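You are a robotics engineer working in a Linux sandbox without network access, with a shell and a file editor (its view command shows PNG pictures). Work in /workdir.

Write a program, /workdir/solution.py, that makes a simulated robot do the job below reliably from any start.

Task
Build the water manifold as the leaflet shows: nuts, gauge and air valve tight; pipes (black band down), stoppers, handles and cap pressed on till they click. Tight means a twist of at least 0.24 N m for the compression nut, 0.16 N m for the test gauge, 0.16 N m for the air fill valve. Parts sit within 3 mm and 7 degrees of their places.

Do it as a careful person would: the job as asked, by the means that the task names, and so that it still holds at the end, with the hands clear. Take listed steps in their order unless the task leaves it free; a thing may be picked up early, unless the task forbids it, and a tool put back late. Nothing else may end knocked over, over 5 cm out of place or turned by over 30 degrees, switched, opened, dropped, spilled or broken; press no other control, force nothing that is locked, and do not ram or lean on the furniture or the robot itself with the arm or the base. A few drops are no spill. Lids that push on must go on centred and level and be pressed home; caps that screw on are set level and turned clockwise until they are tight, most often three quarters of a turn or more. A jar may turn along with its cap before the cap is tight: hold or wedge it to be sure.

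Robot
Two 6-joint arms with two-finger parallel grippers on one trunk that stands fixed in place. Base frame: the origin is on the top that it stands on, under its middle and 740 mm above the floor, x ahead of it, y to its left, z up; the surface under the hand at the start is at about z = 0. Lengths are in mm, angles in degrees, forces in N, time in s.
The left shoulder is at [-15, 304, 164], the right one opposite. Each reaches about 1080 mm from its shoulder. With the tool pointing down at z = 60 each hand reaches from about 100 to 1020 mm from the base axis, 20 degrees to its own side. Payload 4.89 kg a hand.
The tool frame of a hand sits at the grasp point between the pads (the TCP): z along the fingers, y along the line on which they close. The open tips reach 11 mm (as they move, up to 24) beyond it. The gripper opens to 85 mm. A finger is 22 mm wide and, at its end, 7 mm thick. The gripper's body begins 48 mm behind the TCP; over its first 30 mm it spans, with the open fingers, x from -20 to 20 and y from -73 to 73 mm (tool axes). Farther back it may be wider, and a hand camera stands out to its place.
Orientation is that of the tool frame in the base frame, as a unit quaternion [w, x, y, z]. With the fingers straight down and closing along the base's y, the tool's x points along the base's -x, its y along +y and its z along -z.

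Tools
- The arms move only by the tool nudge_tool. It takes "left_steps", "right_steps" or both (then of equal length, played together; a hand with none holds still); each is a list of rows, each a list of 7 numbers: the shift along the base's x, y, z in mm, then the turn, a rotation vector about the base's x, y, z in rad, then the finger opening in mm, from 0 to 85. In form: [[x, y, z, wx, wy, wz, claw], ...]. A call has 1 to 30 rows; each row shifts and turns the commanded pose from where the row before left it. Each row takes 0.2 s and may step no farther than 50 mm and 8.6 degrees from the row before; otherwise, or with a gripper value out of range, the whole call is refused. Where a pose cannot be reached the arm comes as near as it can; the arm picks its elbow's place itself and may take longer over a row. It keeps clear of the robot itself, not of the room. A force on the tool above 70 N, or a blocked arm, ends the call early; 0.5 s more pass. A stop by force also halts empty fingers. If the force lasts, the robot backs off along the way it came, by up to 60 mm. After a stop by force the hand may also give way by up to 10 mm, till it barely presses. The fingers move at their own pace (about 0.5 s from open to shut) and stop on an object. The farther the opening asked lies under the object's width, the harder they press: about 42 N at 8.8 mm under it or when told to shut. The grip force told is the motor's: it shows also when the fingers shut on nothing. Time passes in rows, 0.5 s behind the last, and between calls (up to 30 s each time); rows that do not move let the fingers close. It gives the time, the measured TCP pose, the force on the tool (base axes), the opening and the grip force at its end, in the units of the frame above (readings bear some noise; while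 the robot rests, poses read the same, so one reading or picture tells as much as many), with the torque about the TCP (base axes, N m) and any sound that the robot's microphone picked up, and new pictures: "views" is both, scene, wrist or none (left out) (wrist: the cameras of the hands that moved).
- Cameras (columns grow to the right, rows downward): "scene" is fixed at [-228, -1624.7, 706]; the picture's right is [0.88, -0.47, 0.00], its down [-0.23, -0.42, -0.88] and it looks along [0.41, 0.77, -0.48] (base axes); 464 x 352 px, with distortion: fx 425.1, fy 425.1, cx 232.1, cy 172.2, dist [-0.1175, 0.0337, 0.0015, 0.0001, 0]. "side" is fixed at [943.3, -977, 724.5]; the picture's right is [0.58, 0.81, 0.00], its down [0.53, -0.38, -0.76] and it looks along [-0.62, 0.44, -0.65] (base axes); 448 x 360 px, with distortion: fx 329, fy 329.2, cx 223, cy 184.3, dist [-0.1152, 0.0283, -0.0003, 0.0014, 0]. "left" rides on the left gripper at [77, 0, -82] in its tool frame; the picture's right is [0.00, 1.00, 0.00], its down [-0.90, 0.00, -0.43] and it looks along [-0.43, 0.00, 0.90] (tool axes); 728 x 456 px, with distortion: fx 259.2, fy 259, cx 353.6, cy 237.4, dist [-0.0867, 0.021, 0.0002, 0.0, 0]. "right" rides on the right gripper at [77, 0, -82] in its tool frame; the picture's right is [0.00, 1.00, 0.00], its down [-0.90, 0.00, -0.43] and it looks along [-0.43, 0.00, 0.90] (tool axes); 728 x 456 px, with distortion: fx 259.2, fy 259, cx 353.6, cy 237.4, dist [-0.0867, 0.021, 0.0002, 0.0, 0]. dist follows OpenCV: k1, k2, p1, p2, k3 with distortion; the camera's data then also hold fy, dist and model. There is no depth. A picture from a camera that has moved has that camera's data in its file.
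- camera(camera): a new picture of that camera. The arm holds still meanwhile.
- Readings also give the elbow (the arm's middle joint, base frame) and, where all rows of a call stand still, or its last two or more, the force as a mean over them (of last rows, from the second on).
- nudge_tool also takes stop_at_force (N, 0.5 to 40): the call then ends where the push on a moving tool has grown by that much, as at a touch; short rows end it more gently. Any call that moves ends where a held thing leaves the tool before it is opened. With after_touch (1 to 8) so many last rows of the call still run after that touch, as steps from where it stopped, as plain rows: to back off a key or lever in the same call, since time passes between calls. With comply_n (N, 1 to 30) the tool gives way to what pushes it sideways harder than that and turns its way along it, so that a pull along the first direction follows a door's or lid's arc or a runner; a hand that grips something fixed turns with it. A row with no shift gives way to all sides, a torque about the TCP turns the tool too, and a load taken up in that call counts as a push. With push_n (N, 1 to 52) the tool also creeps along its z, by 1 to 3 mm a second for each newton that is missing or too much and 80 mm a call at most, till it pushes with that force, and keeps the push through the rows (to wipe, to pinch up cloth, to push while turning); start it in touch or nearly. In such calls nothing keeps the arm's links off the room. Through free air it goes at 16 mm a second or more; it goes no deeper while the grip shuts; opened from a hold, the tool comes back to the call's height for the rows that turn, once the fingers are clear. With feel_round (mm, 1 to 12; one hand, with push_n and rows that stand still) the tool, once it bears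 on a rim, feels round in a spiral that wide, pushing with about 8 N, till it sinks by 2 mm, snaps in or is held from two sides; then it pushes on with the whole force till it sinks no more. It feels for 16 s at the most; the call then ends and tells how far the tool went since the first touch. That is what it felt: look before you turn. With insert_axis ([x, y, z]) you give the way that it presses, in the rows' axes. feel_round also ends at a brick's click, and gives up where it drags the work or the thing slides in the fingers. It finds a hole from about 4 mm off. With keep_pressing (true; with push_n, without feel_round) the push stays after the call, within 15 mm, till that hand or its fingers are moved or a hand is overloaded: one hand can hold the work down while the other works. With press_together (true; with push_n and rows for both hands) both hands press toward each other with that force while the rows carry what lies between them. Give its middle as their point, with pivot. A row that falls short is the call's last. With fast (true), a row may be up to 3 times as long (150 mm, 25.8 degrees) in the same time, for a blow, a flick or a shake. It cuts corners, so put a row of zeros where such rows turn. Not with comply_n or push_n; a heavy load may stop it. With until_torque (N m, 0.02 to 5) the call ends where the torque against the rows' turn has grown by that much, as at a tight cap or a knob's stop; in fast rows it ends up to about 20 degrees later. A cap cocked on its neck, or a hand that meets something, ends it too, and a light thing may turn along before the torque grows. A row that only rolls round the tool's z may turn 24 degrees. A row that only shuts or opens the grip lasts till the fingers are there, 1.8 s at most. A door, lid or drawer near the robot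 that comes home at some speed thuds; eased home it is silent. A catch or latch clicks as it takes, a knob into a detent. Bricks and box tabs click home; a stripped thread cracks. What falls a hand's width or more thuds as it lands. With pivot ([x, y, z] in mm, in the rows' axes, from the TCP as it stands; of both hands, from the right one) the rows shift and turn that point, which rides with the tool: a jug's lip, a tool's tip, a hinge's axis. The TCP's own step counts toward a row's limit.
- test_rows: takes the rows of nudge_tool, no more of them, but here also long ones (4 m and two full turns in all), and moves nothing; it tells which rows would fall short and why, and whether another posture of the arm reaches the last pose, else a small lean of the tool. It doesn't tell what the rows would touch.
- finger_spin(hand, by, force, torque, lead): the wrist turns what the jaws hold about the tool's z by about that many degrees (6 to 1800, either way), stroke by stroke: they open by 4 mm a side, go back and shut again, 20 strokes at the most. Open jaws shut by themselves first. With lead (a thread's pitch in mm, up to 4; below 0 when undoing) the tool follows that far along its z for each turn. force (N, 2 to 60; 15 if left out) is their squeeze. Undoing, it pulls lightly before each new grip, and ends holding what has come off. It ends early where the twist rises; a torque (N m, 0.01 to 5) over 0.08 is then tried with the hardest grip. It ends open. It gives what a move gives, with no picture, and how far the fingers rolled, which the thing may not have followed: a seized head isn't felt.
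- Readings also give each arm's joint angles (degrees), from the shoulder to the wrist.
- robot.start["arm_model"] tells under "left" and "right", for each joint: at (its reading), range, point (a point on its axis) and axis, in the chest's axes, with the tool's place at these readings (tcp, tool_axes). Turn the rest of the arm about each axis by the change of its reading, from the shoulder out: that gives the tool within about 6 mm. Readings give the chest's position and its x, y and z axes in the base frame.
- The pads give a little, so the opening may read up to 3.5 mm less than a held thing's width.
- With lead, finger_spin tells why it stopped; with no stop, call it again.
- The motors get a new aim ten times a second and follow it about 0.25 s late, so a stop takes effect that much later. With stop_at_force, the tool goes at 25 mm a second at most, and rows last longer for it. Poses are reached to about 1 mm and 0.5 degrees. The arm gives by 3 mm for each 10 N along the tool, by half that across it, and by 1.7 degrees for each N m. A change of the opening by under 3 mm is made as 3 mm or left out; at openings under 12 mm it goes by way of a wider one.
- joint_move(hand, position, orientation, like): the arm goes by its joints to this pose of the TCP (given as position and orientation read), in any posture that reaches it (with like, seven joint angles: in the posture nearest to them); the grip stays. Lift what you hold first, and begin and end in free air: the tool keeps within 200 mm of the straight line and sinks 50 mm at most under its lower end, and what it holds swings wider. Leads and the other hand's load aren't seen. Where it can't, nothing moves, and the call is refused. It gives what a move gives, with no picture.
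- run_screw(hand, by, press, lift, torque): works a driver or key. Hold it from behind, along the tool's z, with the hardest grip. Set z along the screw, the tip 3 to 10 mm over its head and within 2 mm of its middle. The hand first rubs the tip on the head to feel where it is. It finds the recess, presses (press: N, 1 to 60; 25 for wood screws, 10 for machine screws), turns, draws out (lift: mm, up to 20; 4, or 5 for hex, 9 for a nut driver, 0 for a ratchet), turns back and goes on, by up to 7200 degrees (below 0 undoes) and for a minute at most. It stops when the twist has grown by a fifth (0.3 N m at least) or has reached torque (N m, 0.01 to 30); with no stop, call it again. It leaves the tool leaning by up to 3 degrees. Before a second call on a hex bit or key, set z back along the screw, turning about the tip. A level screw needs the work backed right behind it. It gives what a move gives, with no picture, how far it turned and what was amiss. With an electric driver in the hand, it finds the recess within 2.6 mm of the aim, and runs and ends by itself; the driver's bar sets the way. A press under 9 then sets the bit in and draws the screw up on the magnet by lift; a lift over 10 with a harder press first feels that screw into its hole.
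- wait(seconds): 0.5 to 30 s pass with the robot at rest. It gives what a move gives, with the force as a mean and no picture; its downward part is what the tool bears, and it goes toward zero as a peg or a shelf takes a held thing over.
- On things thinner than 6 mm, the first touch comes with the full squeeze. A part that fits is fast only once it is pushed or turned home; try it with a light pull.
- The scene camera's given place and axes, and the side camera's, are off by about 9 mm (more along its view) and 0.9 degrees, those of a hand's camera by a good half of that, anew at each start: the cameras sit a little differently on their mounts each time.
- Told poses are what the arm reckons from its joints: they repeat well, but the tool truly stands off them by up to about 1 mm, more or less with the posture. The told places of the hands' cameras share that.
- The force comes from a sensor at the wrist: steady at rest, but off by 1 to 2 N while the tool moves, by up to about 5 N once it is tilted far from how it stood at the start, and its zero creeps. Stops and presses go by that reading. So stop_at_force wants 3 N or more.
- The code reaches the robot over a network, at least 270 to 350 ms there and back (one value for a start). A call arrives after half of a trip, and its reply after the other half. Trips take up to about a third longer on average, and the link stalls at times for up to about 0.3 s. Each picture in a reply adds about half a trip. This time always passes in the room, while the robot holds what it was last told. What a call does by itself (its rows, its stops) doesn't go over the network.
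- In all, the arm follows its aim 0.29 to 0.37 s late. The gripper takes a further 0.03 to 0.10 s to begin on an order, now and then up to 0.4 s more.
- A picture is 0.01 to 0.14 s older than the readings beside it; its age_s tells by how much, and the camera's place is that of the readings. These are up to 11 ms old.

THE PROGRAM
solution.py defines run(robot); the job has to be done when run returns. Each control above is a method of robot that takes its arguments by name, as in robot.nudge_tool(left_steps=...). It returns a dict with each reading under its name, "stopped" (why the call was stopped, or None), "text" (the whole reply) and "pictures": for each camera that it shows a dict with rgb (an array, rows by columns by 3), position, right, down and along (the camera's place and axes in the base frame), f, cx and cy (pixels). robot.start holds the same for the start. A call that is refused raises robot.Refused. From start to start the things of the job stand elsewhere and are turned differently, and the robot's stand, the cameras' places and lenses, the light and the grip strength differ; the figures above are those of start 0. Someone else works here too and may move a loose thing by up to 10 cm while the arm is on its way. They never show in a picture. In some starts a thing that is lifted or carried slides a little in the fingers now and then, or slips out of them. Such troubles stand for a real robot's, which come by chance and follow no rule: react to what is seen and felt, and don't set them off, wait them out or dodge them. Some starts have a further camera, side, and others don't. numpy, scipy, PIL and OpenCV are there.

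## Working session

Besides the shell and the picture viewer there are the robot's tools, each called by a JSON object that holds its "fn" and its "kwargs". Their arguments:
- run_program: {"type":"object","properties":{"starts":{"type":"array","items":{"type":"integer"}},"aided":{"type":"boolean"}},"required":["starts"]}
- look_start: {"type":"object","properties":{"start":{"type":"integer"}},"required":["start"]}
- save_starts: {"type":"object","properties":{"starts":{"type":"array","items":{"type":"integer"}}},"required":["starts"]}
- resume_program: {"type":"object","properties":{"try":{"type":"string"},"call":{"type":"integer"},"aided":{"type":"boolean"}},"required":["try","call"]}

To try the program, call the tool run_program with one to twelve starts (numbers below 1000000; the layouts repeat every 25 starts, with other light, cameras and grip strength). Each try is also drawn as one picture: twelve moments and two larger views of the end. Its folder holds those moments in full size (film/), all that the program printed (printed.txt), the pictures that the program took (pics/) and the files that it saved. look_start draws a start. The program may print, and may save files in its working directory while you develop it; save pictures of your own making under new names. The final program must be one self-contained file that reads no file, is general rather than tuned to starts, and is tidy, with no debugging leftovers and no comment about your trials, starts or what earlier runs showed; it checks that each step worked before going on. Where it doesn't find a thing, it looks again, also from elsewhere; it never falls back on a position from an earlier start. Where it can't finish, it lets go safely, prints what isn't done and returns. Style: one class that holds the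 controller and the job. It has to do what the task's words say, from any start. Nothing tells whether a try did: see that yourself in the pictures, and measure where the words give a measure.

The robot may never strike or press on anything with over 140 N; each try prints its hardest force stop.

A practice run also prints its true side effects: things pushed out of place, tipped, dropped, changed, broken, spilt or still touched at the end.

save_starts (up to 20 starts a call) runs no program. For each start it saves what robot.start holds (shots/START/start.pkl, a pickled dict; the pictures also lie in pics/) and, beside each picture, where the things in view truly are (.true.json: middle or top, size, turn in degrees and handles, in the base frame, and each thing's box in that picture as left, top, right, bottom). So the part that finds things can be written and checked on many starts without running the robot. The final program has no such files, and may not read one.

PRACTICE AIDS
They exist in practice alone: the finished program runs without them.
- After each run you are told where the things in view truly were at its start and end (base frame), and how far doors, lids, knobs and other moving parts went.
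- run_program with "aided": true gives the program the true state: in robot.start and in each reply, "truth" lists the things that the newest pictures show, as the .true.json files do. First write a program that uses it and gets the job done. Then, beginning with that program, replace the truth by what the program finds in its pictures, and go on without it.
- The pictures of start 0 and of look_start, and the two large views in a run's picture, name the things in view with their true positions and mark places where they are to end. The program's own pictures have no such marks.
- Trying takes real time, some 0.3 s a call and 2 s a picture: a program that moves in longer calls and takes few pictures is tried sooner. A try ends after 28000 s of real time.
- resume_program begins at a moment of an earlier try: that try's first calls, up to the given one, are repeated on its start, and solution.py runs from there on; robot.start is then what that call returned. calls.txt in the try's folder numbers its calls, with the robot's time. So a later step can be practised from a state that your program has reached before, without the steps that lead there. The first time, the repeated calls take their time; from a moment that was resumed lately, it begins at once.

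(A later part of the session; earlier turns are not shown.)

```bash
cd /workdir; sed -n 850,1261p src/p2.py
```

```text
    def clearing_plan(self, part):
        """A way to take a part anyhow and set it down in the open, or None."""
        spots, options = self.open_spots(part), []
        for group in sorted(rough_grasps(part), key=lambda group: group.cost):
            if len(options) < 20:
                options += [(group.cost + self.switching(arm) + cost, arm, group, tool)
                            for arm in self.arms for cost, tool in self.picks(arm, part, group)[:1]]
        stray, part.stray = part.stray, True
        for cost, arm, group, tool in sorted(options, key=lambda option: option[0]):
            for _, _, frame in self.put_downs(arm, part, inv(tool) @ part.pose, group.opening, spots):
                part.examined = part.sure = True
                return Record(cost=cost, arm=arm, part=part, group=group, tool=tool, rest=frame)
        part.stray = stray
        return None

    def plan(self, parts, site, known, stages):
        if stages:
            return self.staging_plan(parts, site, known, stages)
        return self.direct_plan(parts, site, known)

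    def best_plan(self, site):
        """The plan with the fewest stages that isn't awkward."""
        parts, known, awkward = self.candidates(site), {}, None
        for stages in range(3):
            plan = self.plan(parts, site, known, stages)
            if plan and plan.cost < 13:
                return plan
            awkward = awkward or plan
        return awkward

    def stroke_plan(self, site):
        """The arm, tilt and range of headings in which a part can be turned on its thread."""
        thread, spec, best = THREADS[site.kind], KINDS[site.kind], None
        yaws, gap = np.arange(0, 360, 5), round(spec.width[1] + 6)
        for arm in (self.arm, self.arm.other):
            for tilt in thread.tilts:
                floor = self.switching(arm) * 5 + abs(tilt) / 5 + 3 * (tilt < 0)
                if best and floor + 1200 / thread.stroke >= best.cost:
                    continue
                tools = self.stroke_poses(site, tilt, yaws)
                room = self.clearance(arm, [tools, shifted(tools, -thread.travel * UP)], gap, ignore=[site.part]).min(0)
                roll = joints_for(arm, tools)[:, 5]
                steps = (room > SNUG) & np.roll(room > SNUG, -1) & (abs(np.roll(roll, -1) - roll) < 30)
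                for first in np.flatnonzero(steps & ~np.roll(steps, 1)):
                    span = 5 * np.argmin(np.roll(steps, -first))
                    sweep, centre = min(span, thread.stroke), yaws[first] + span / 2
                    gate = self.stroke_poses(site, tilt, [centre])[0]
                    way = [backed(gate, distance) for distance in (15, 30, 50, 80)]
                    if (sweep >= 25 and (not best or floor + 1200 / sweep < best.cost)
                            and self.clearance(arm, way, gap, ignore=[site.part]).min() > SNUG):
                        best = Record(cost=floor + 1200 / sweep, arm=arm, tilt=tilt, centre=centre, sweep=sweep,
                                      gap=gap)
        return best

    def stroke_poses(self, site, tilt, yaws):
        thread, axis = THREADS[site.kind], apply(self.manifold, [site.x, site.y, 0])
        return spun(pinch(axis, thread.loose + thread.tips, tilt, KINDS[site.kind].width[0], True), axis, yaws)

    # ------------------------------------------------------------ handling

    def measure(self, part):
        """Measures a part from the pose before its grasp; False if it is no longer there."""
        view = self.picture()
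        if part.racked:
            found = self.track(view, self.rack_model(), self.rack)
            self.move_rack(self.rack if found is None else found)
        before = part.pose
        self.notice(view, part)
        if part.pose is before and not part.stray and self.knows(part):
            model = KINDS[part.kind].model
            found, quality = fit_on_table([view], model, part.pose, (3, 3, 6), (5, 4, 3, 2, 1.5), 1, middle(part))
            if quality > 0.4 and bare_share(view, model.solids, found) < 0.35:
                part.pose = found
            else:
                self.lose(part)
        return self.knows(part)

    def final_grasp(self, plan):
        """The planned grasp, brought up to date by a last look at the part; None if it no longer fits."""
        part, group, stray = plan.part, plan.group, plan.part.stray
        if not self.measure(part) or not part.sure or part.stray != stray:
            return None
        if stray:
            return plan.tool
        tools = np.concatenate([other.tools for other in grasps(part, self.cramped) if other.width == group.width])
        distance, angle = apart(tools, plan.tool)
        best = np.argmin(distance + angle)
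        room = self.clearance(self.arm, [tools[best], *self.ways_off(part, tools[best])], group.opening, ignore=[part])
        return tools[best] if distance[best] < 12 and angle[best] < 14 and room.min() > 1 else None

    def take(self, plan):
        """Picks the part up as planned; False if that came to nothing."""
        arm, part, group = self.arm, plan.part, plan.group
        if not self.travel(backed(plan.tool, self.standoff(part)), group.opening):
            return False
        tool, start = self.final_grasp(plan), arm.command
        if tool is None:
            return False
        if self.align(backed(tool, self.standoff(part) - 10)):
            self.follow([tool], step=5, stop_at_force=8)
        if apart(self.measured(arm), tool)[0] < 2.5:
            self.grip(0)
            if self.holds(group.width):
                hold = inv(self.measured(arm)) @ part.pose
                hold[1, 3] -= apply(hold, KINDS[part.kind].height / 2 * UP)[1]
                arm.load = Record(part=part, hold=hold, width=group.width, opening=group.opening)
                self.forget(part)
                self.follow([shifted(tool, self.lift(part))], step=20)
                return self.still_held()
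        self.follow([start], group.opening)
        self.notice(self.picture(), part)
        part.sure = part.racked
        return False

    def still_held(self):
        arm = self.arm
        if not self.holds(arm.load.width):
            self.last_loss, arm.load = arm.command[:3, 3].copy(), None
        return arm.load is not None

    def put_down(self, wanted=None):
        """Sets the held part on an open spot of the mat, as near as may be to the wanted pose."""
        arm, load = self.arm, self.arm.load
        spots = self.open_spots(load.part)
        options = self.put_downs(arm, load.part, load.hold, load.opening, spots)
        if wanted is not None:
            options.sort(key=lambda option: sum(apart(option[2], wanted)))
        for _, tool, frame in options[:4]:
            arrived = self.travel(shifted(tool, 45 * UP))
            if not self.still_held():
                return
            if arrived and self.follow([shifted(tool, 10 * UP)]):
                self.follow([shifted(tool, -1 * UP)], step=2, stop_at_force=3.5)
                self.follow([shifted(tool, self.headroom(load.part.kind) * UP)], load.opening)
                part, arm.load = make_part(load.part.kind, load.part.tone, frame), None
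                part.sure = wanted is not None and not load.part.stray
                self.loose.append(part)
                return
        raise RuntimeError(f"there is no room to set the {load.part.kind} down")

    def foot_height(self):
        return (self.measured(self.arm) @ self.arm.load.hold)[2, 3]

    def bring(self, site):
        """Holds the part just over its place and returns the tool's pose at the mouth, or None."""
        arm, checked = self.arm, False
        for _ in range(4):
            options = self.placings(arm, site, arm.load.hold, 1)
            arrived = options and self.travel(shifted(options[0][1], 45 * UP))
            if not options or not self.still_held():
                return None
            if not arrived:
                continue
            if checked or self.see_manifold():
                tools = self.entry_poses(site, arm.load.hold)
                distance, angle = apart(tools, options[0][1])
                if distance[angle.argmin()] < 8:
                    tool = tools[angle.argmin()]
                    return tool if self.align(shifted(tool, 10 * UP)) and self.still_held() else None
            else:
                checked = True
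        return None

    def sink(self, height, step, force):
        """Lowers the held part's foot to a height, till it meets this force; tells whether it got there."""
        drop = (self.arm.command @ self.arm.load.hold)[2, 3] - height
        return drop < 0 or self.follow([shifted(self.arm.command, -drop * UP)], step=step, stop_at_force=force)

    def lead_home(self, site, feel):
        """Leads the part from over its mouth down to its seat; tells whether it went in."""
        clicks, sleeve, width = self.clicks, site.kind in ("ring", "nut"), self.arm.load.width
        for depth in site.narrows:
            self.sink(site.entry - depth - 3 if sleeve else site.seat - 2, 2, 4)
            if self.foot_height() > site.entry - depth and self.holds(width):
                self.push(8, feel_round=feel)
            if not self.holds(width):
                return self.foot_height() < site.entry - 2
            if self.foot_height() > site.entry - depth:
                return self.clicks > clicks
        if sleeve:
            self.sink(site.seat, 5, 8)
            return self.foot_height() < site.entry - 35 or not self.holds(width)
        deepest = shifted(self.arm.command, -13 * UP)
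        if site.kind not in THREADS and self.follow([deepest], step=2, stop_at_force=36):
            self.arm.command = deepest
            self.follow([self.measured(self.arm)])
        return self.clicks > clicks or self.foot_height() < site.seat + 3

    def caught(self, tool):
        """Draws the part gently up from its place; if it holds on there, it is eased back."""
        start = self.arm.command
        self.follow([shifted(start, 1.5 * UP)])
        if self.follow([shifted(tool, 14 * UP)], step=4, stop_at_force=6) or not self.holds(self.arm.load.width):
            return False
        self.follow([start], step=3, stop_at_force=12)
        return True

    def insert(self, site):
        """Puts the held part into its place and lets go; False if it was set down or lost instead."""
        arm, load = self.arm, self.arm.load
        for feel in (3, 5):
            tool = self.bring(site)
            if tool is None:
                break
            clicks = self.clicks
            if self.lead_home(site, feel) or self.caught(tool):
                height = {"ring": 68, "nut": THREADS["nut"].loose}.get(site.kind, site.seat)
                site.part, site.turned, arm.load = load.part, 0.0, None
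                site.part.pose, site.part.home = pose([site.x, site.y, height]), self.clicks > clicks
                self.follow([shifted(tool, self.headroom(site.kind) * UP)], round(load.width[1] + 7))
                return True
            self.follow([shifted(tool, 45 * UP)])
            if not self.still_held():
                return False
        if arm.load:
            self.put_down()
        return False

    def press_home(self, site):
        """Presses on the part with the shut fingers; tells whether it then sits on its seat."""
        top = site.seat + {"handle": 16.5}.get(site.kind, KINDS[site.kind].height)

        def poses(tilt):
            axis = apply(self.manifold, [site.x, site.y, 0])
            return spun(pinch(axis, top, tilt, 0), axis, heading(self.manifold[:, 0]) + np.arange(0, 360, 30))

        def above(tools):
            return [shifted(tools, 55 * UP)]

        beneath = [other.part for other in self.sites if (other.x, other.y) == (site.x, site.y)]
        options = [(cost + self.switching(arm) + abs(tilt) / 5, arm, tilt, tool)
                   for arm in self.arms for tilt in (0, 20, -20, 35, -35)
                   for cost, tool in self.rated(arm, poses(tilt), above, 0, beneath)[:1]]
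        for _, arm, tilt, tool in sorted(options, key=lambda option: option[0])[:3]:
            self.use(arm)
            if not self.travel(shifted(tool, 55 * UP), 0) or not self.see_manifold():
                continue
            tools, clicks = poses(tilt), self.clicks
            tool = tools[apart(tools, tool)[1].argmin()]
            self.align(shifted(tool, 20 * UP))
            touched = not self.follow([shifted(tool, -4 * UP)], step=3, stop_at_force=5)
            if touched:
                self.push(52)
            home = touched and (self.clicks > clicks or self.measured(arm)[2, 3] < tool[2, 3] + 1.2)
            self.follow([shifted(tool, 55 * UP)])
            if not touched:
                self.last_loss, site.part = tool[:3, 3], None
            if home or not touched:
                return home
        return False

    def swing(self, site, angle, rate, gap, torque, feed=0.0):
        """Shuts the fingers to the gap and turns clockwise about the thread's axis; returns how far."""
        arm, count = self.arm, int(np.ceil(angle / rate))
        start, axis = self.measured(arm), apply(self.manifold, [site.x, site.y, site.part.pose[2, 3] + 10])
        rows = [[0] * 6 + [gap]] * (gap != arm.gap)
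        rows += [[0, 0, -feed / count, 0, 0, -np.radians(angle) / count, gap]] * count
        if self.play(rows, pivot=(axis - start[:3, 3]).tolist(), until_torque=torque):
            arm.command = self.measured(arm)
            return max(0.0, (heading(start[:, 1]) - heading(arm.command[:, 1]) + 90) % 360 - 90)
        arm.command = shifted(spun(start, axis, [-angle])[0], -feed * UP)
        return angle

    def strain(self, site, sweep):
        """A slow stroke with the hardest grip; returns how far it went and the twist that it met."""
        limit, idle, angle = THREADS[site.kind].tight, self.sensed("torque")[2], 0.0
        self.grip(0)
        while True:
            felt = self.sensed("torque")[2] - idle
            if angle > sweep - 1 or (angle > 60 and felt < 0.15) or not self.holds(KINDS[site.kind].width):
                return angle, min(felt, 0.9 * limit)
            angle += self.swing(site, min(sweep - angle, 35), 1.2, 0, max(limit - max(felt, 0), 0.2))
            if self.reading["stopped"]:
                return angle, limit * ("torque grew" in self.reading["stopped"])

    def reach_thread(self, site):
        """Brings a hand before the part and measures the manifold; returns the plan of the strokes or None."""
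        checked = False
        for _ in range(4):
            plan = self.stroke_plan(site)
            if plan is None:
                self.cramped = min(self.cramped + 1, 2)
                continue
            self.use(plan.arm)
            if self.travel(backed(self.stroke_poses(site, plan.tilt, [plan.centre])[0], 80), plan.gap):
                if checked or self.see_manifold():
                    return plan
                checked = True
        return None

    def tighten(self, site):
        """Screws the part down stroke by stroke, and at last slowly against its stop."""
        thread, width, plan = THREADS[site.kind], KINDS[site.kind].width, self.reach_thread(site)
        if plan is None:
            return False

        def arc(first, last):
            """Tool poses between two angles from the beginning of the stroke."""
            angles = np.linspace(last, first, int(abs(last - first) / (STEP_ANGLE - 0.4)) + 1, endpoint=False)
            tools = self.stroke_poses(site, plan.tilt, plan.centre + plan.sweep / 2 - angles[::-1])
            return list(shifted(tools, (site.part.pose[2, 3] - thread.loose) * UP))

        at, felt, missing = plan.sweep / 2, 0.0, False
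        gate = arc(at, at)[0]
        arrived = self.align(backed(gate, 60)) and self.follow([gate], step=5, stop_at_force=8)
        while arrived and felt < thread.tight and site.turned < 4000 and self.follow(arc(at, 0), plan.gap):
            if felt > 0.15:
                at, felt = self.strain(site, plan.sweep)
            else:
                feed = plan.sweep * thread.travel / 1200
                at = self.swing(site, plan.sweep, 8, round(width[0] - 5), thread.snug, feed)
                felt = thread.snug * bool(self.reading["stopped"])
            if not self.holds(width):
                missing = not site.turned
                break
            site.turned += max(at, 5)
            site.part.pose[2, 3] = thread.loose - thread.travel * min(site.turned / 1200, 1)
            if self.reading["stopped"]:
                self.grip(plan.gap)
                self.arm.command = self.measured(self.arm)
        self.follow(arc(at, plan.sweep / 2) * arrived + [backed(gate, 80)], plan.gap)
        if missing:
            self.last_loss, site.part = gate[:3, 3], None
        if felt >= thread.tight and site.turned < 500 and not site.jammed:
            site.jammed = True
            return False
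        return felt >= thread.tight

    def find(self, site):
        """Makes sure that a part for the site is known and how it lies; False while that takes more looking."""
        if self.last_loss is not self.sought:
            self.search(lambda: len(self.candidates(site)) == self.wanted(site), 1, site)
            self.sought = self.last_loss
        if not self.search(lambda: bool(self.candidates(site)), 3, site):
            raise RuntimeError(f"no {site.name} is to be found")
        for part in self.candidates(site):
            if not part.sure and self.knows(part):
                if not self.examine(site, middle(part)) and part.examined:
                    self.lose(part)
                part.sure = True
        parts = self.candidates(site)
        return bool(parts) and all(part.sure for part in parts)

    def choose(self, site):
        """The next move toward a site: strays are cleared first, and a part's neighbours if nothing else helps."""
        parts = sorted(self.candidates(site), key=lambda part: not part.stray)
        plan = self.clearing_plan(parts[0]) if parts[0].stray else self.best_plan(site)
        if plan or self.cramped < 2:
            return plan
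        around = [part for part in self.loose if not part.racked and gap_to(middle(part), parts[0]) < FAR]
        around.sort(key=lambda part: gap_to(middle(part), parts[0]))
        return next(filter(None, map(self.clearing_plan, around)), None)

    def fetch(self, site):
        """Takes a part for the site and either mounts it or sets it down in a better place."""
        if not self.find(site):
            return
        plan = self.choose(site)
        if plan is None:
            if self.cramped == 2:
                self.search(lambda: False, 1)
                for part in self.candidates(site):
                    part.sure = part.racked
            self.cramped = min(self.cramped + 1, 2)
            return
        self.use(plan.arm)
        if self.take(plan):
            if plan.rest is None:
                self.insert(site)
            else:
                self.put_down(plan.rest)

    def complete(self, site):
        """Mounts the part of one site and makes it fast."""
        self.cramped = 0
        for _ in range(18):
            if not site.part:
                self.fetch(site)
            elif site.kind == "ring" or site.part.home:
                return
            elif site.kind in THREADS:
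                if self.tighten(site):
                    return
            elif self.press_home(site):
                return
        raise RuntimeError(f"the {site.name} could not be made fast")

    def withdraw(self):
        """Sets down what is still held and takes the hands clear."""
        try:
            if self.arm.load:
                self.put_down()
            if not self.travel(shifted(self.arm.command, 150 * UP)):
                self.park()
        except (RuntimeError, self.robot.Refused) as trouble:
            print(f"Could not withdraw: {trouble}.")

    def build(self):
        waiting = list(self.sites)
        try:
            self.survey()
            while waiting:
                self.complete(waiting[0])
                print(f"Done: {waiting.pop(0).name}.")
        except (RuntimeError, self.robot.Refused) as trouble:
            print(f"Stopped: {trouble}. Not done: {', '.join(site.name for site in waiting)}.")
        self.withdraw()


def run(robot):
    ManifoldBuilder(robot).build()
```

```bash
cd /workdir; cat src/tail.py; cat tmp/ls.py tmp/lb.py tmp/tape.py tmp/st.py
```

```text
# ================================================================ development tail
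import pickle
import sys
import time
import traceback

MODE = "@MODE@"
console, LOG = print, None


def print(*things):
    if LOG:
        LOG.write(" ".join(map(str, things)) + "\n")
    else:
        console(*things)


def short(frame):
    return None if frame is None else f"[{frame[0, 3]:.1f} {frame[1, 3]:.1f} {frame[2, 3]:.1f} yaw {heading(frame[:, 0]):.1f}]"


def describe(part):
    axis = part.pose[:, 2] if rest_of(part.pose) == "lying" else part.pose[:, 0]
    return f"{part.tone} {part.kind} {rest_of(part.pose)} {middle(part)[:2].round(1)} dir {heading(axis):.0f} r{part.range:.0f} s{part.score:.2f}" + (
        "" if part.sure else " UNSURE") + (" EX" if part.examined else "") + (
        f" STRAY z{middle(part)[2]:.1f} up{part.pose[2, 2]:.2f}" if part.stray else "")


def tool_text(tool):
    tilt = np.degrees(np.arctan2(tool[2, 0], -tool[2, 2]))
    return f"[{tool[0, 3]:.1f} {tool[1, 3]:.1f} {tool[2, 3]:.1f}] yaw {heading(tool[:, 1]) - 90:.0f} tilt {tilt:.0f}"


class Spy:
    def __init__(self, robot):
        self.robot, self.start, self.Refused, self.count = robot, robot.start, robot.Refused, 0
        self.live = getattr(robot, "replay", None) is not True
        self.tape = open("tape.pkl", "wb") if self.live else None
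        self.keep("start", {}, robot.start)

    def keep(self, name, arguments, reply):
        if self.live:
            reply = dict(reply)
            reply["pictures"] = {k: {**p, "rgb": cv2.imencode(".png", p["rgb"])[1]} for k, p in reply.get("pictures", {}).items()}
            pickle.dump((name, arguments, reply), self.tape)
            self.tape.flush()

    def nudge_tool(self, **arguments):
        reply = self.robot.nudge_tool(**arguments)
        self.count += 1
        self.keep("nudge_tool", arguments, reply)
        hand = "left" if "left_steps" in arguments else "right"
        w, x, y, z = reply[f"{hand}_orientation"]
        tool = pose(reply[f"{hand}_position"], 0, Rotation.from_quat([x, y, z, w]).as_matrix())
        rows = arguments[f"{hand}_steps"]
        options = " ".join(f"{k}={v}" for k, v in arguments.items() if k not in ("left_steps", "right_steps", "pivot", "insert_axis"))
        note = ""
        if reply.get("heard"):
            note += f" HEARD {reply['heard']}"
        if reply["stopped"]:
            note += f" STOP {reply['stopped'][:90]}"
        if "out of reach" in reply["text"]:
            note += " REACH " + reply["text"][reply["text"].index("out of reach") - 30:][:220].replace("\n", " ")
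        print(f"   #{self.count} t{reply['clock']:.0f} {hand[0]} {len(rows)}r g{rows[-1][6]:.0f} {options} -> {tool_text(tool)} gap {reply[hand + '_finger_gap']}"
              f" F {reply[hand + '_contact_force']} Tz {reply[hand + '_torque'][2]}{note}")
        return reply

    def camera(self, **arguments):
        reply = self.robot.camera(**arguments)
        self.count += 1
        self.keep("camera", arguments, reply)
        print(f"   #{self.count} picture")
        return reply


def brief(value):
    if isinstance(value, Record):
        fields = vars(value)
        if "entry" in fields:
            return value.name
        if "group" in fields:
            return (f"plan {value.arm.name} direct={value.rest is None} cost={fields.get('cost', 0):.1f} w={value.group.width} "
                    f"{describe(value.part)} tool {tool_text(value.tool)}" + ("" if value.rest is None else f" rest {short(value.rest)} {rest_of(value.rest)}"))
        if "sweep" in fields:
            return f"strokes {value.arm.name} tilt {value.tilt} centre {value.centre} sweep {value.sweep}"
        if "kind" in fields:
            return describe(value)
        return fields.get("name", "view")
    if isinstance(value, np.ndarray) and value.shape == (4, 4):
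        return short(value)
    if isinstance(value, np.ndarray):
        return str(value.round(0))
    if isinstance(value, (list, tuple)):
        return f"{len(value)} items"
    return "fn" if callable(value) else str(value)


def traced(name):
    method = getattr(ManifoldBuilder, name)

    def wrapper(self, *arguments, **options):
        print(f"> {name}({', '.join(map(brief, arguments))})")
        began = time.process_time()
        result = method(self, *arguments, **options)
        print(f"< {name} = {brief(result)} cpu {time.process_time() - began:.1f}")
        if name in ("calibrate", "see_manifold"):
            print("  manifold", short(self.manifold), "mount", self.arm.mount[:3, 3].round(2),
                  np.degrees(Rotation.from_matrix(self.arm.mount[:3, :3]).as_rotvec()).round(2))
        if name == "examine" and result:
            print("  examined", describe(self.loose[-1]))
        if name == "measure":
            print("  measured", describe(arguments[0]))
        if name == "survey":
            report(self)
            save_state(self, "survey.pkl")
        if name == "complete":
            save_state(self, f"state_{self.robot.count}.pkl")
        return result

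    setattr(ManifoldBuilder, name, wrapper)


def save_state(self, name):
    if self.robot.live:
        with open(name, "wb") as file:
            pickle.dump({k: v for k, v in vars(self).items() if k != "robot"}, file)


def report(self):
    print("manifold", short(self.manifold), "rack", short(self.rack), "easel", short(self.easel))
    for part in sorted(self.loose, key=lambda part: part.kind):
        print("    ", describe(part))


for traced_name in ("survey overview calibrate search see_manifold best_plan stroke_plan measure take put_down bring lead_home "
                    "insert press_home tighten strain complete park track examine clearing_plan caught back_out").split():
    traced(traced_name)


class Dropper(ManifoldBuilder):
    """Fault injection: lets go of parts in mid-carry; tightens one thread only."""
    drop = skipped = False

    def play(self, rows, **options):
        if self.drop and self.arm.load and len(rows) > 4 and not options:
            self.drop = False
            k = self.dice.integers(0, len(rows))
            print(f"DROP {self.arm.load.part.tone} {self.arm.load.part.kind} in row {k} of {len(rows)}")
            rows = [list(row) for row in rows[:k + 2]]
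            for row in rows[k:]:
                row[6] = min(85, self.arm.load.width[1] + 12)
            super().play(rows)
            super().play([[0] * 6 + [0]])
            self.reading["stopped"] = "injected"
            return "injected"
        return super().play(rows, **options)

    def tighten(self, site):
        return super().tighten(site) if site is self.chosen else True

    def search(self, satisfied, rounds, site=None):
        return super().search(satisfied, 1 if rounds == 1 or not self.skipped else 0, site)

    def build(self):
        self.dice = np.random.default_rng(int(abs(self.robot.start["pictures"]["scene"]["position"][0]) * 10))
        self.chosen = [site for site in self.sites if site.kind in THREADS][self.dice.choice([0, 1, 2, 3, 3, 3, 4])]
        self.survey()
        for site in list(self.sites):
            if not any(site is other for other in self.sites):
                continue
            self.drop = self.dice.random() < (0.3 if site.kind in ("pipe", "valve") else 0.45) and site is not self.chosen
            try:
                self.complete(site)
            except RuntimeError as trouble:
                print("SKIP", site.name, trouble)
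                self.skipped = True
                if self.arm.load:
                    break
                for x, yaw in ((-80, 0), (80, 0), (-80, 180), (80, 180)):
                    self.look_at(apply(self.manifold, [x, 0, 20]), 290, yaw)
                self.sites = [other for other in self.sites if other is not site and not (
                    site.kind in ("pipe", "valve") and (other.x, other.y) == (site.x, site.y))]
        self.withdraw()


def run(robot):
    global LOG
    if getattr(robot, "replay", None) is not True:
        LOG = open("log.txt", "w", buffering=1)
    builder = (Dropper if MODE == "drop" else ManifoldBuilder)(Spy(robot))
    try:
        if MODE == "survey":
            builder.survey()
        else:
            builder.build()
    except Exception:
        print(traceback.format_exc())
        console('CRASH', traceback.format_exc()[-300:])
    report(builder)
    save_state(builder, "end.pkl")
    console("calls", builder.robot.count, "clock", builder.reading.get("clock"), "mounted", len(builder.mounted()), "loose", len(builder.loose))
import sys,re,glob
def blocks(path):
    L=open(path).read().split('\n'); out=[]; cur=None; t=0
    for i,l in enumerate(L):
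        m=re.match(r'\s+#(\d+) t(\d+)',l)
        if m: t=int(m.group(2)); c=int(m.group(1))
        if l.startswith('> complete('): cur=dict(name=l[11:-1],t0=t,lines=[],i=i+1); out.append(cur)
        if cur: cur['lines'].append(l); cur['t1']=t
    return L,out
if __name__=='__main__':
  for d in sorted(glob.glob(f'/workdir/runs/{sys.argv[1]}*')):
    L,B=blocks(d+'/log.txt'); s=[]
    for b in B:
        T='\n'.join(b['lines']); fl=''
        for k,p in (('T','< take = False'),('S','> put_down'),('I','< insert = False'),('L','< lead_home = False'),('B','< bring = None'),('P','> press_home'),('p','< press_home = False'),('G','< tighten = False'),('M','< see_manifold = False'),('N','< best_plan = None'),('R','REACH'),('k','> park'),('F','force on the tool'),('m','< measure = False')):
            n=T.count(p)
            if n: fl+=k+(str(n) if n>1 else '')
        n=b['name'].split(); s.append(f"{n[0][0] if len(n)>1 else ''}{n[-1][:2]}:{b['t1']-b['t0']}{fl}")
    print(d[-12:],' '.join(s),[l[:90] for l in L if l.startswith(('Stopped','Could'))])
import sys,re
from ls import blocks
run,name=sys.argv[1],sys.argv[2]; a=int(sys.argv[3]) if len(sys.argv)>3 else 0; b=int(sys.argv[4]) if len(sys.argv)>4 else 999
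L,B=blocks(f'/workdir/runs/{run}/log.txt' if '_' in run else __import__('glob').glob(f'/workdir/runs/*_start{run}')[-1]+'/log.txt')
for k in B:
    if k['name']==name:
        out=[]
        for l in k['lines']:
            if l.startswith(('> track','< track','> search','< search = True','> measure','< measure = True','> take','> best_plan','< complete','> see_m','< see_manifold = True','> stroke_plan','> lead_home','> insert','> complete','> bring','< take = True','< put_down')): continue
            l=re.sub(r' cpu [\d.]+','',l); l=re.sub(r'mount .*','',l); l=l.replace('stop_at_force','saf').replace('until_torque','ut').replace('feel_round','feel').replace('push_n','push').replace('  ',' ').replace(', ',' ').replace(' -> ',' ').replace('yaw ','y').replace('tilt ','t').replace('gap ','')
            out.append(l[:175])
        print('\n'.join(out[a:b]))
import sys,pickle,time,glob; sys.path[:0]=['/workdir']
import numpy as np,cv2
from mb import *
from sheet import sheet
def load(run):
    d=glob.glob(f'/workdir/runs/{run}')[-1] if '*' in run else f'/workdir/runs/{run}'
    out=[]
    with open(d+'/tape.pkl','rb') as f:
        while True:
            try: out.append(pickle.load(f))
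            except Exception: break
    return out
def decode(p): return {**p,'rgb':cv2.imdecode(p['rgb'],-1)}
def toolpose(r,h): o=r[h+'_orientation']; return pose(r[h+'_position'],0,Rotation.from_quat([*o[1:],o[0]]).as_matrix())
def shots(tape):
    """(call, hand, picture, reading)"""
    r=tape[0][2]; out=[]
    for k,(name,a,reply) in enumerate(tape):
        if name=='nudge_tool': r=reply
        if name=='camera': out.append((k,a['camera'],reply['pictures'][a['camera']],r))
    return out
ARMS=[arm_geometry(pickle.load(open('/workdir/shots/0/start.pkl','rb')),n) for n in ('right','left')]
def view_of(shot,mount=None):
    k,h,p,r=shot; p=decode(p)
    links=[l for a in ARMS for l in posture(a,np.nan_to_num(joints_for(a,toolpose(r,a.name)[None])))[1][:4]]
    v=make_view(p,np.eye(4) if mount is None else mount,toolpose(r,h),min(85,r[h+'_finger_gap']),links,18 if mount is None else 5); v.bgr=p['rgb'][...,::-1].copy(); v.call=k
    return v
def overlay(im,view,model,frame,col,step=1.5,zoom=1,corner=(0,0)):
    P,_=visible_edges(model,apply(inv(frame),view.eye[:3,3]),step)
    for p in (project(view,apply(frame,P))-corner+0.5)*zoom-0.5: cv2.circle(im,(int(round(p[0])),int(round(p[1]))),0,col,-1)
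def text(im,s,u,col=(255,255,255),sc=0.4): cv2.putText(im,s,(int(u[0]),int(u[1])),0,sc,col,1,cv2.LINE_AA)
def state(run,name='end.pkl'): return Record(**pickle.load(open(f'/workdir/runs/{run}/{name}','rb')))
f=lambda M:None if M is None else np.round([*M[:2,3],heading(M[:,0])],1)
class Replay:
    replay=True
    class Refused(Exception): pass
    def __init__(s,run): s.tape=load(run); s.k=0; s.start=s.out(s.tape[0][2])
    def out(s,r): r=dict(r); r['pictures']={k:decode(p) for k,p in r['pictures'].items()}; return r
    def next(s,name,a):
        s.k+=1
        if s.k>=len(s.tape): raise SystemExit('tape ends')
        n,b,r=s.tape[s.k]
        if n!=name: raise SystemExit(f'diverged at {s.k}')
        return s.out(r)
    def nudge_tool(s,**a): return s.next('nudge_tool',a)
    def camera(s,**a): return s.next('camera',a)
import json,os
def pic_views(run,mount=None):
    d=f'/workdir/runs/{run}/pics/'; out=[]
    cam=None
    for fn in sorted(glob.glob(d+'*_right.json')):
        p=json.load(open(fn)); p['rgb']=cv2.imread(fn[:-4]+'png')[...,::-1].copy()
        a,_,b=np.linalg.svd(np.array([p[k] for k in('right','down','along')]).T); told=pose(p['position'],0,a@b)
        if cam is None:
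            s=np.sin(np.radians(25.46)); c=np.cos(np.radians(25.46))
            cam=pose([77,0,-82],0,np.array([[0,1,0],[-c,0,-s],[-s,0,c]]).T); continue
        v=make_view(p,np.eye(4) if mount is None else mount,told@inv(cam),85,18 if mount is None else 5); v.bgr=p['rgb'][...,::-1].copy(); v.call=int(os.path.basename(fn)[:3]); out.append(v)
    return out
from tape import *
import mb,re
from fake import Fake
def builder_at(run,call):
    """state saved next after the call (sites mounted then), with new fields"""
    ks=sorted(int(re.search(r'state_(\d+)',p).group(1)) for p in glob.glob(f'/workdir/runs/{run}/state_*.pkl'))
    k=[k for k in ks if k<=call]
    st=pickle.load(open(f'/workdir/runs/{run}/'+(f'state_{k[-1]}.pkl' if k else 'survey.pkl'),'rb'))
    b=mb.ManifoldBuilder(Fake(0)); sites=b.sites; vars(b).update({k:v for k,v in st.items() if k in vars(b)})
    for s in b.sites: s.narrows=[o for o in sites if o.name==s.name][0].narrows
    for p in b.loose+b.mounted():
        for k,v in dict(sure=True,examined=False,stray=False).items(): vars(p).setdefault(k,v)
    return b
CASES=[('229',[262,-609,27],87,'blue pipe'),('231',[215,-20,7],433,'white handle'),('235',[390,-331,16],238,'white nut'),('235',[440,182,19],334,'white stopper'),('235',[355,-9,21],407,'red handle'),('236',[370,-8,29],45,'red pipe'),('238',[451,34,13],290,'white stopper'),('239',[360,-14,65],31,'white pipe'),('239',[450,121,7],91,'blue pipe'),('240',[151,-95,7],32,'white pipe'),('240',[243,-173,34],529,'white stopper'),('229',[195,-444,7],49,'red pipe'),('236',None,454,'valve')]
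def case(k):
    run,c,k0,name=CASES[k]; run='013_start'+run; b=builder_at(run,k0); site=[s for s in mb.job_sites() if s.name==name][0]
    if c is None: c=apply(b.rack,[-70,30,15])
    c=np.array(c,float)
    same=[p for p in b.loose if mb.suits(p,site)]
    if same and site.kind not in('nut','stopper','ring'): b.forget(same[0])
    rows=[]
    for s in shots(load(run)):
        if k0<=s[0]<k0+45 and norm(np.array(s[2]['position'])-c)<480:
            v=view_of(s,[a for a in b.arms if a.name==s[1]][0].mount)
            if sample(v,v.mat,project(v,c),40)[1]: rows.append(v)
    rows.sort(key=lambda v:norm(v.eye[:3,3]-c)); views=[]
    for v in rows:
        d=(v.eye[:3,3]-c)/norm(v.eye[:3,3]-c)
        if d[2]>0.6 and all(d@((w.eye[:3,3]-c)/norm(w.eye[:3,3]-c))<0.94 for w in views) and len(views)<3: views.append(v)
    return b,site,c,views,rows
if __name__=='__main__':
    ims=[]; out={}
    for k in (map(int,sys.argv[1:]) if sys.argv[1:] else range(len(CASES))):
        b,site,c,views,rows=case(k)
        P=[[p for p in coloured_places(v,b.clues(v,site),site.kind) if b.on_mat(p)] for v in rows]
        clues=[b.clues(v,site) for v in views]; t=time.process_time()
        part=locate(views,clues,site.kind,c+[8,-8,0],b.boards(),b.chance) if views else None
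        print(k,CASES[k][0],site.name,c.round(),[round(norm(v.eye[:3,3]-c)) for v in views],'hits',''.join(str(int(any(norm((p-c)[:2])<45 for p in q))) for q in P),'false',''.join(str(sum(norm((p-c)[:2])>45 for p in q)) for q in P),
              part and (middle(part).round(1),part.pose[:3,2].round(2),round(part.score,2),'stray' if part.stray else rest_of(part.pose), site.kind in('pipe','nut','cap') and upside_down(views,part)),f'{time.process_time()-t:.1f}s',flush=True)
        out[k]=part
        for j in range(3):
            if j>=len(views): ims+=[np.zeros((130,260,3),np.uint8)]; continue
            v=views[j]; h=int(259/norm(v.eye[:3,3]-c)*(30+KINDS[site.kind].height*0.35)); x0,y0=np.clip(project(v,c).astype(int)-h,0,[728-2*h,456-2*h]); z=65/h
            im=cv2.resize(v.bgr[y0:y0+2*h,x0:x0+2*h],(130,130),interpolation=cv2.INTER_CUBIC); m=cv2.resize(((clues[j][y0:y0+2*h,x0:x0+2*h]+1)*110).astype(np.uint8),(130,130),interpolation=0)
            if part: overlay(im,v,KINDS[site.kind].model,part.pose,(255,255,0),1.5,z,(x0,y0))
            text(im,str(k),(2,10)); ims.append(np.hstack([im,np.dstack([m]*3)]))
    ims+=[ims[0]*0]*(-len(ims)%6); cv2.imwrite('c.png',np.vstack([np.hstack(ims[i:i+6]) for i in range(0,len(ims),6)])); pickle.dump(out,open('strays.pkl','wb'))
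```

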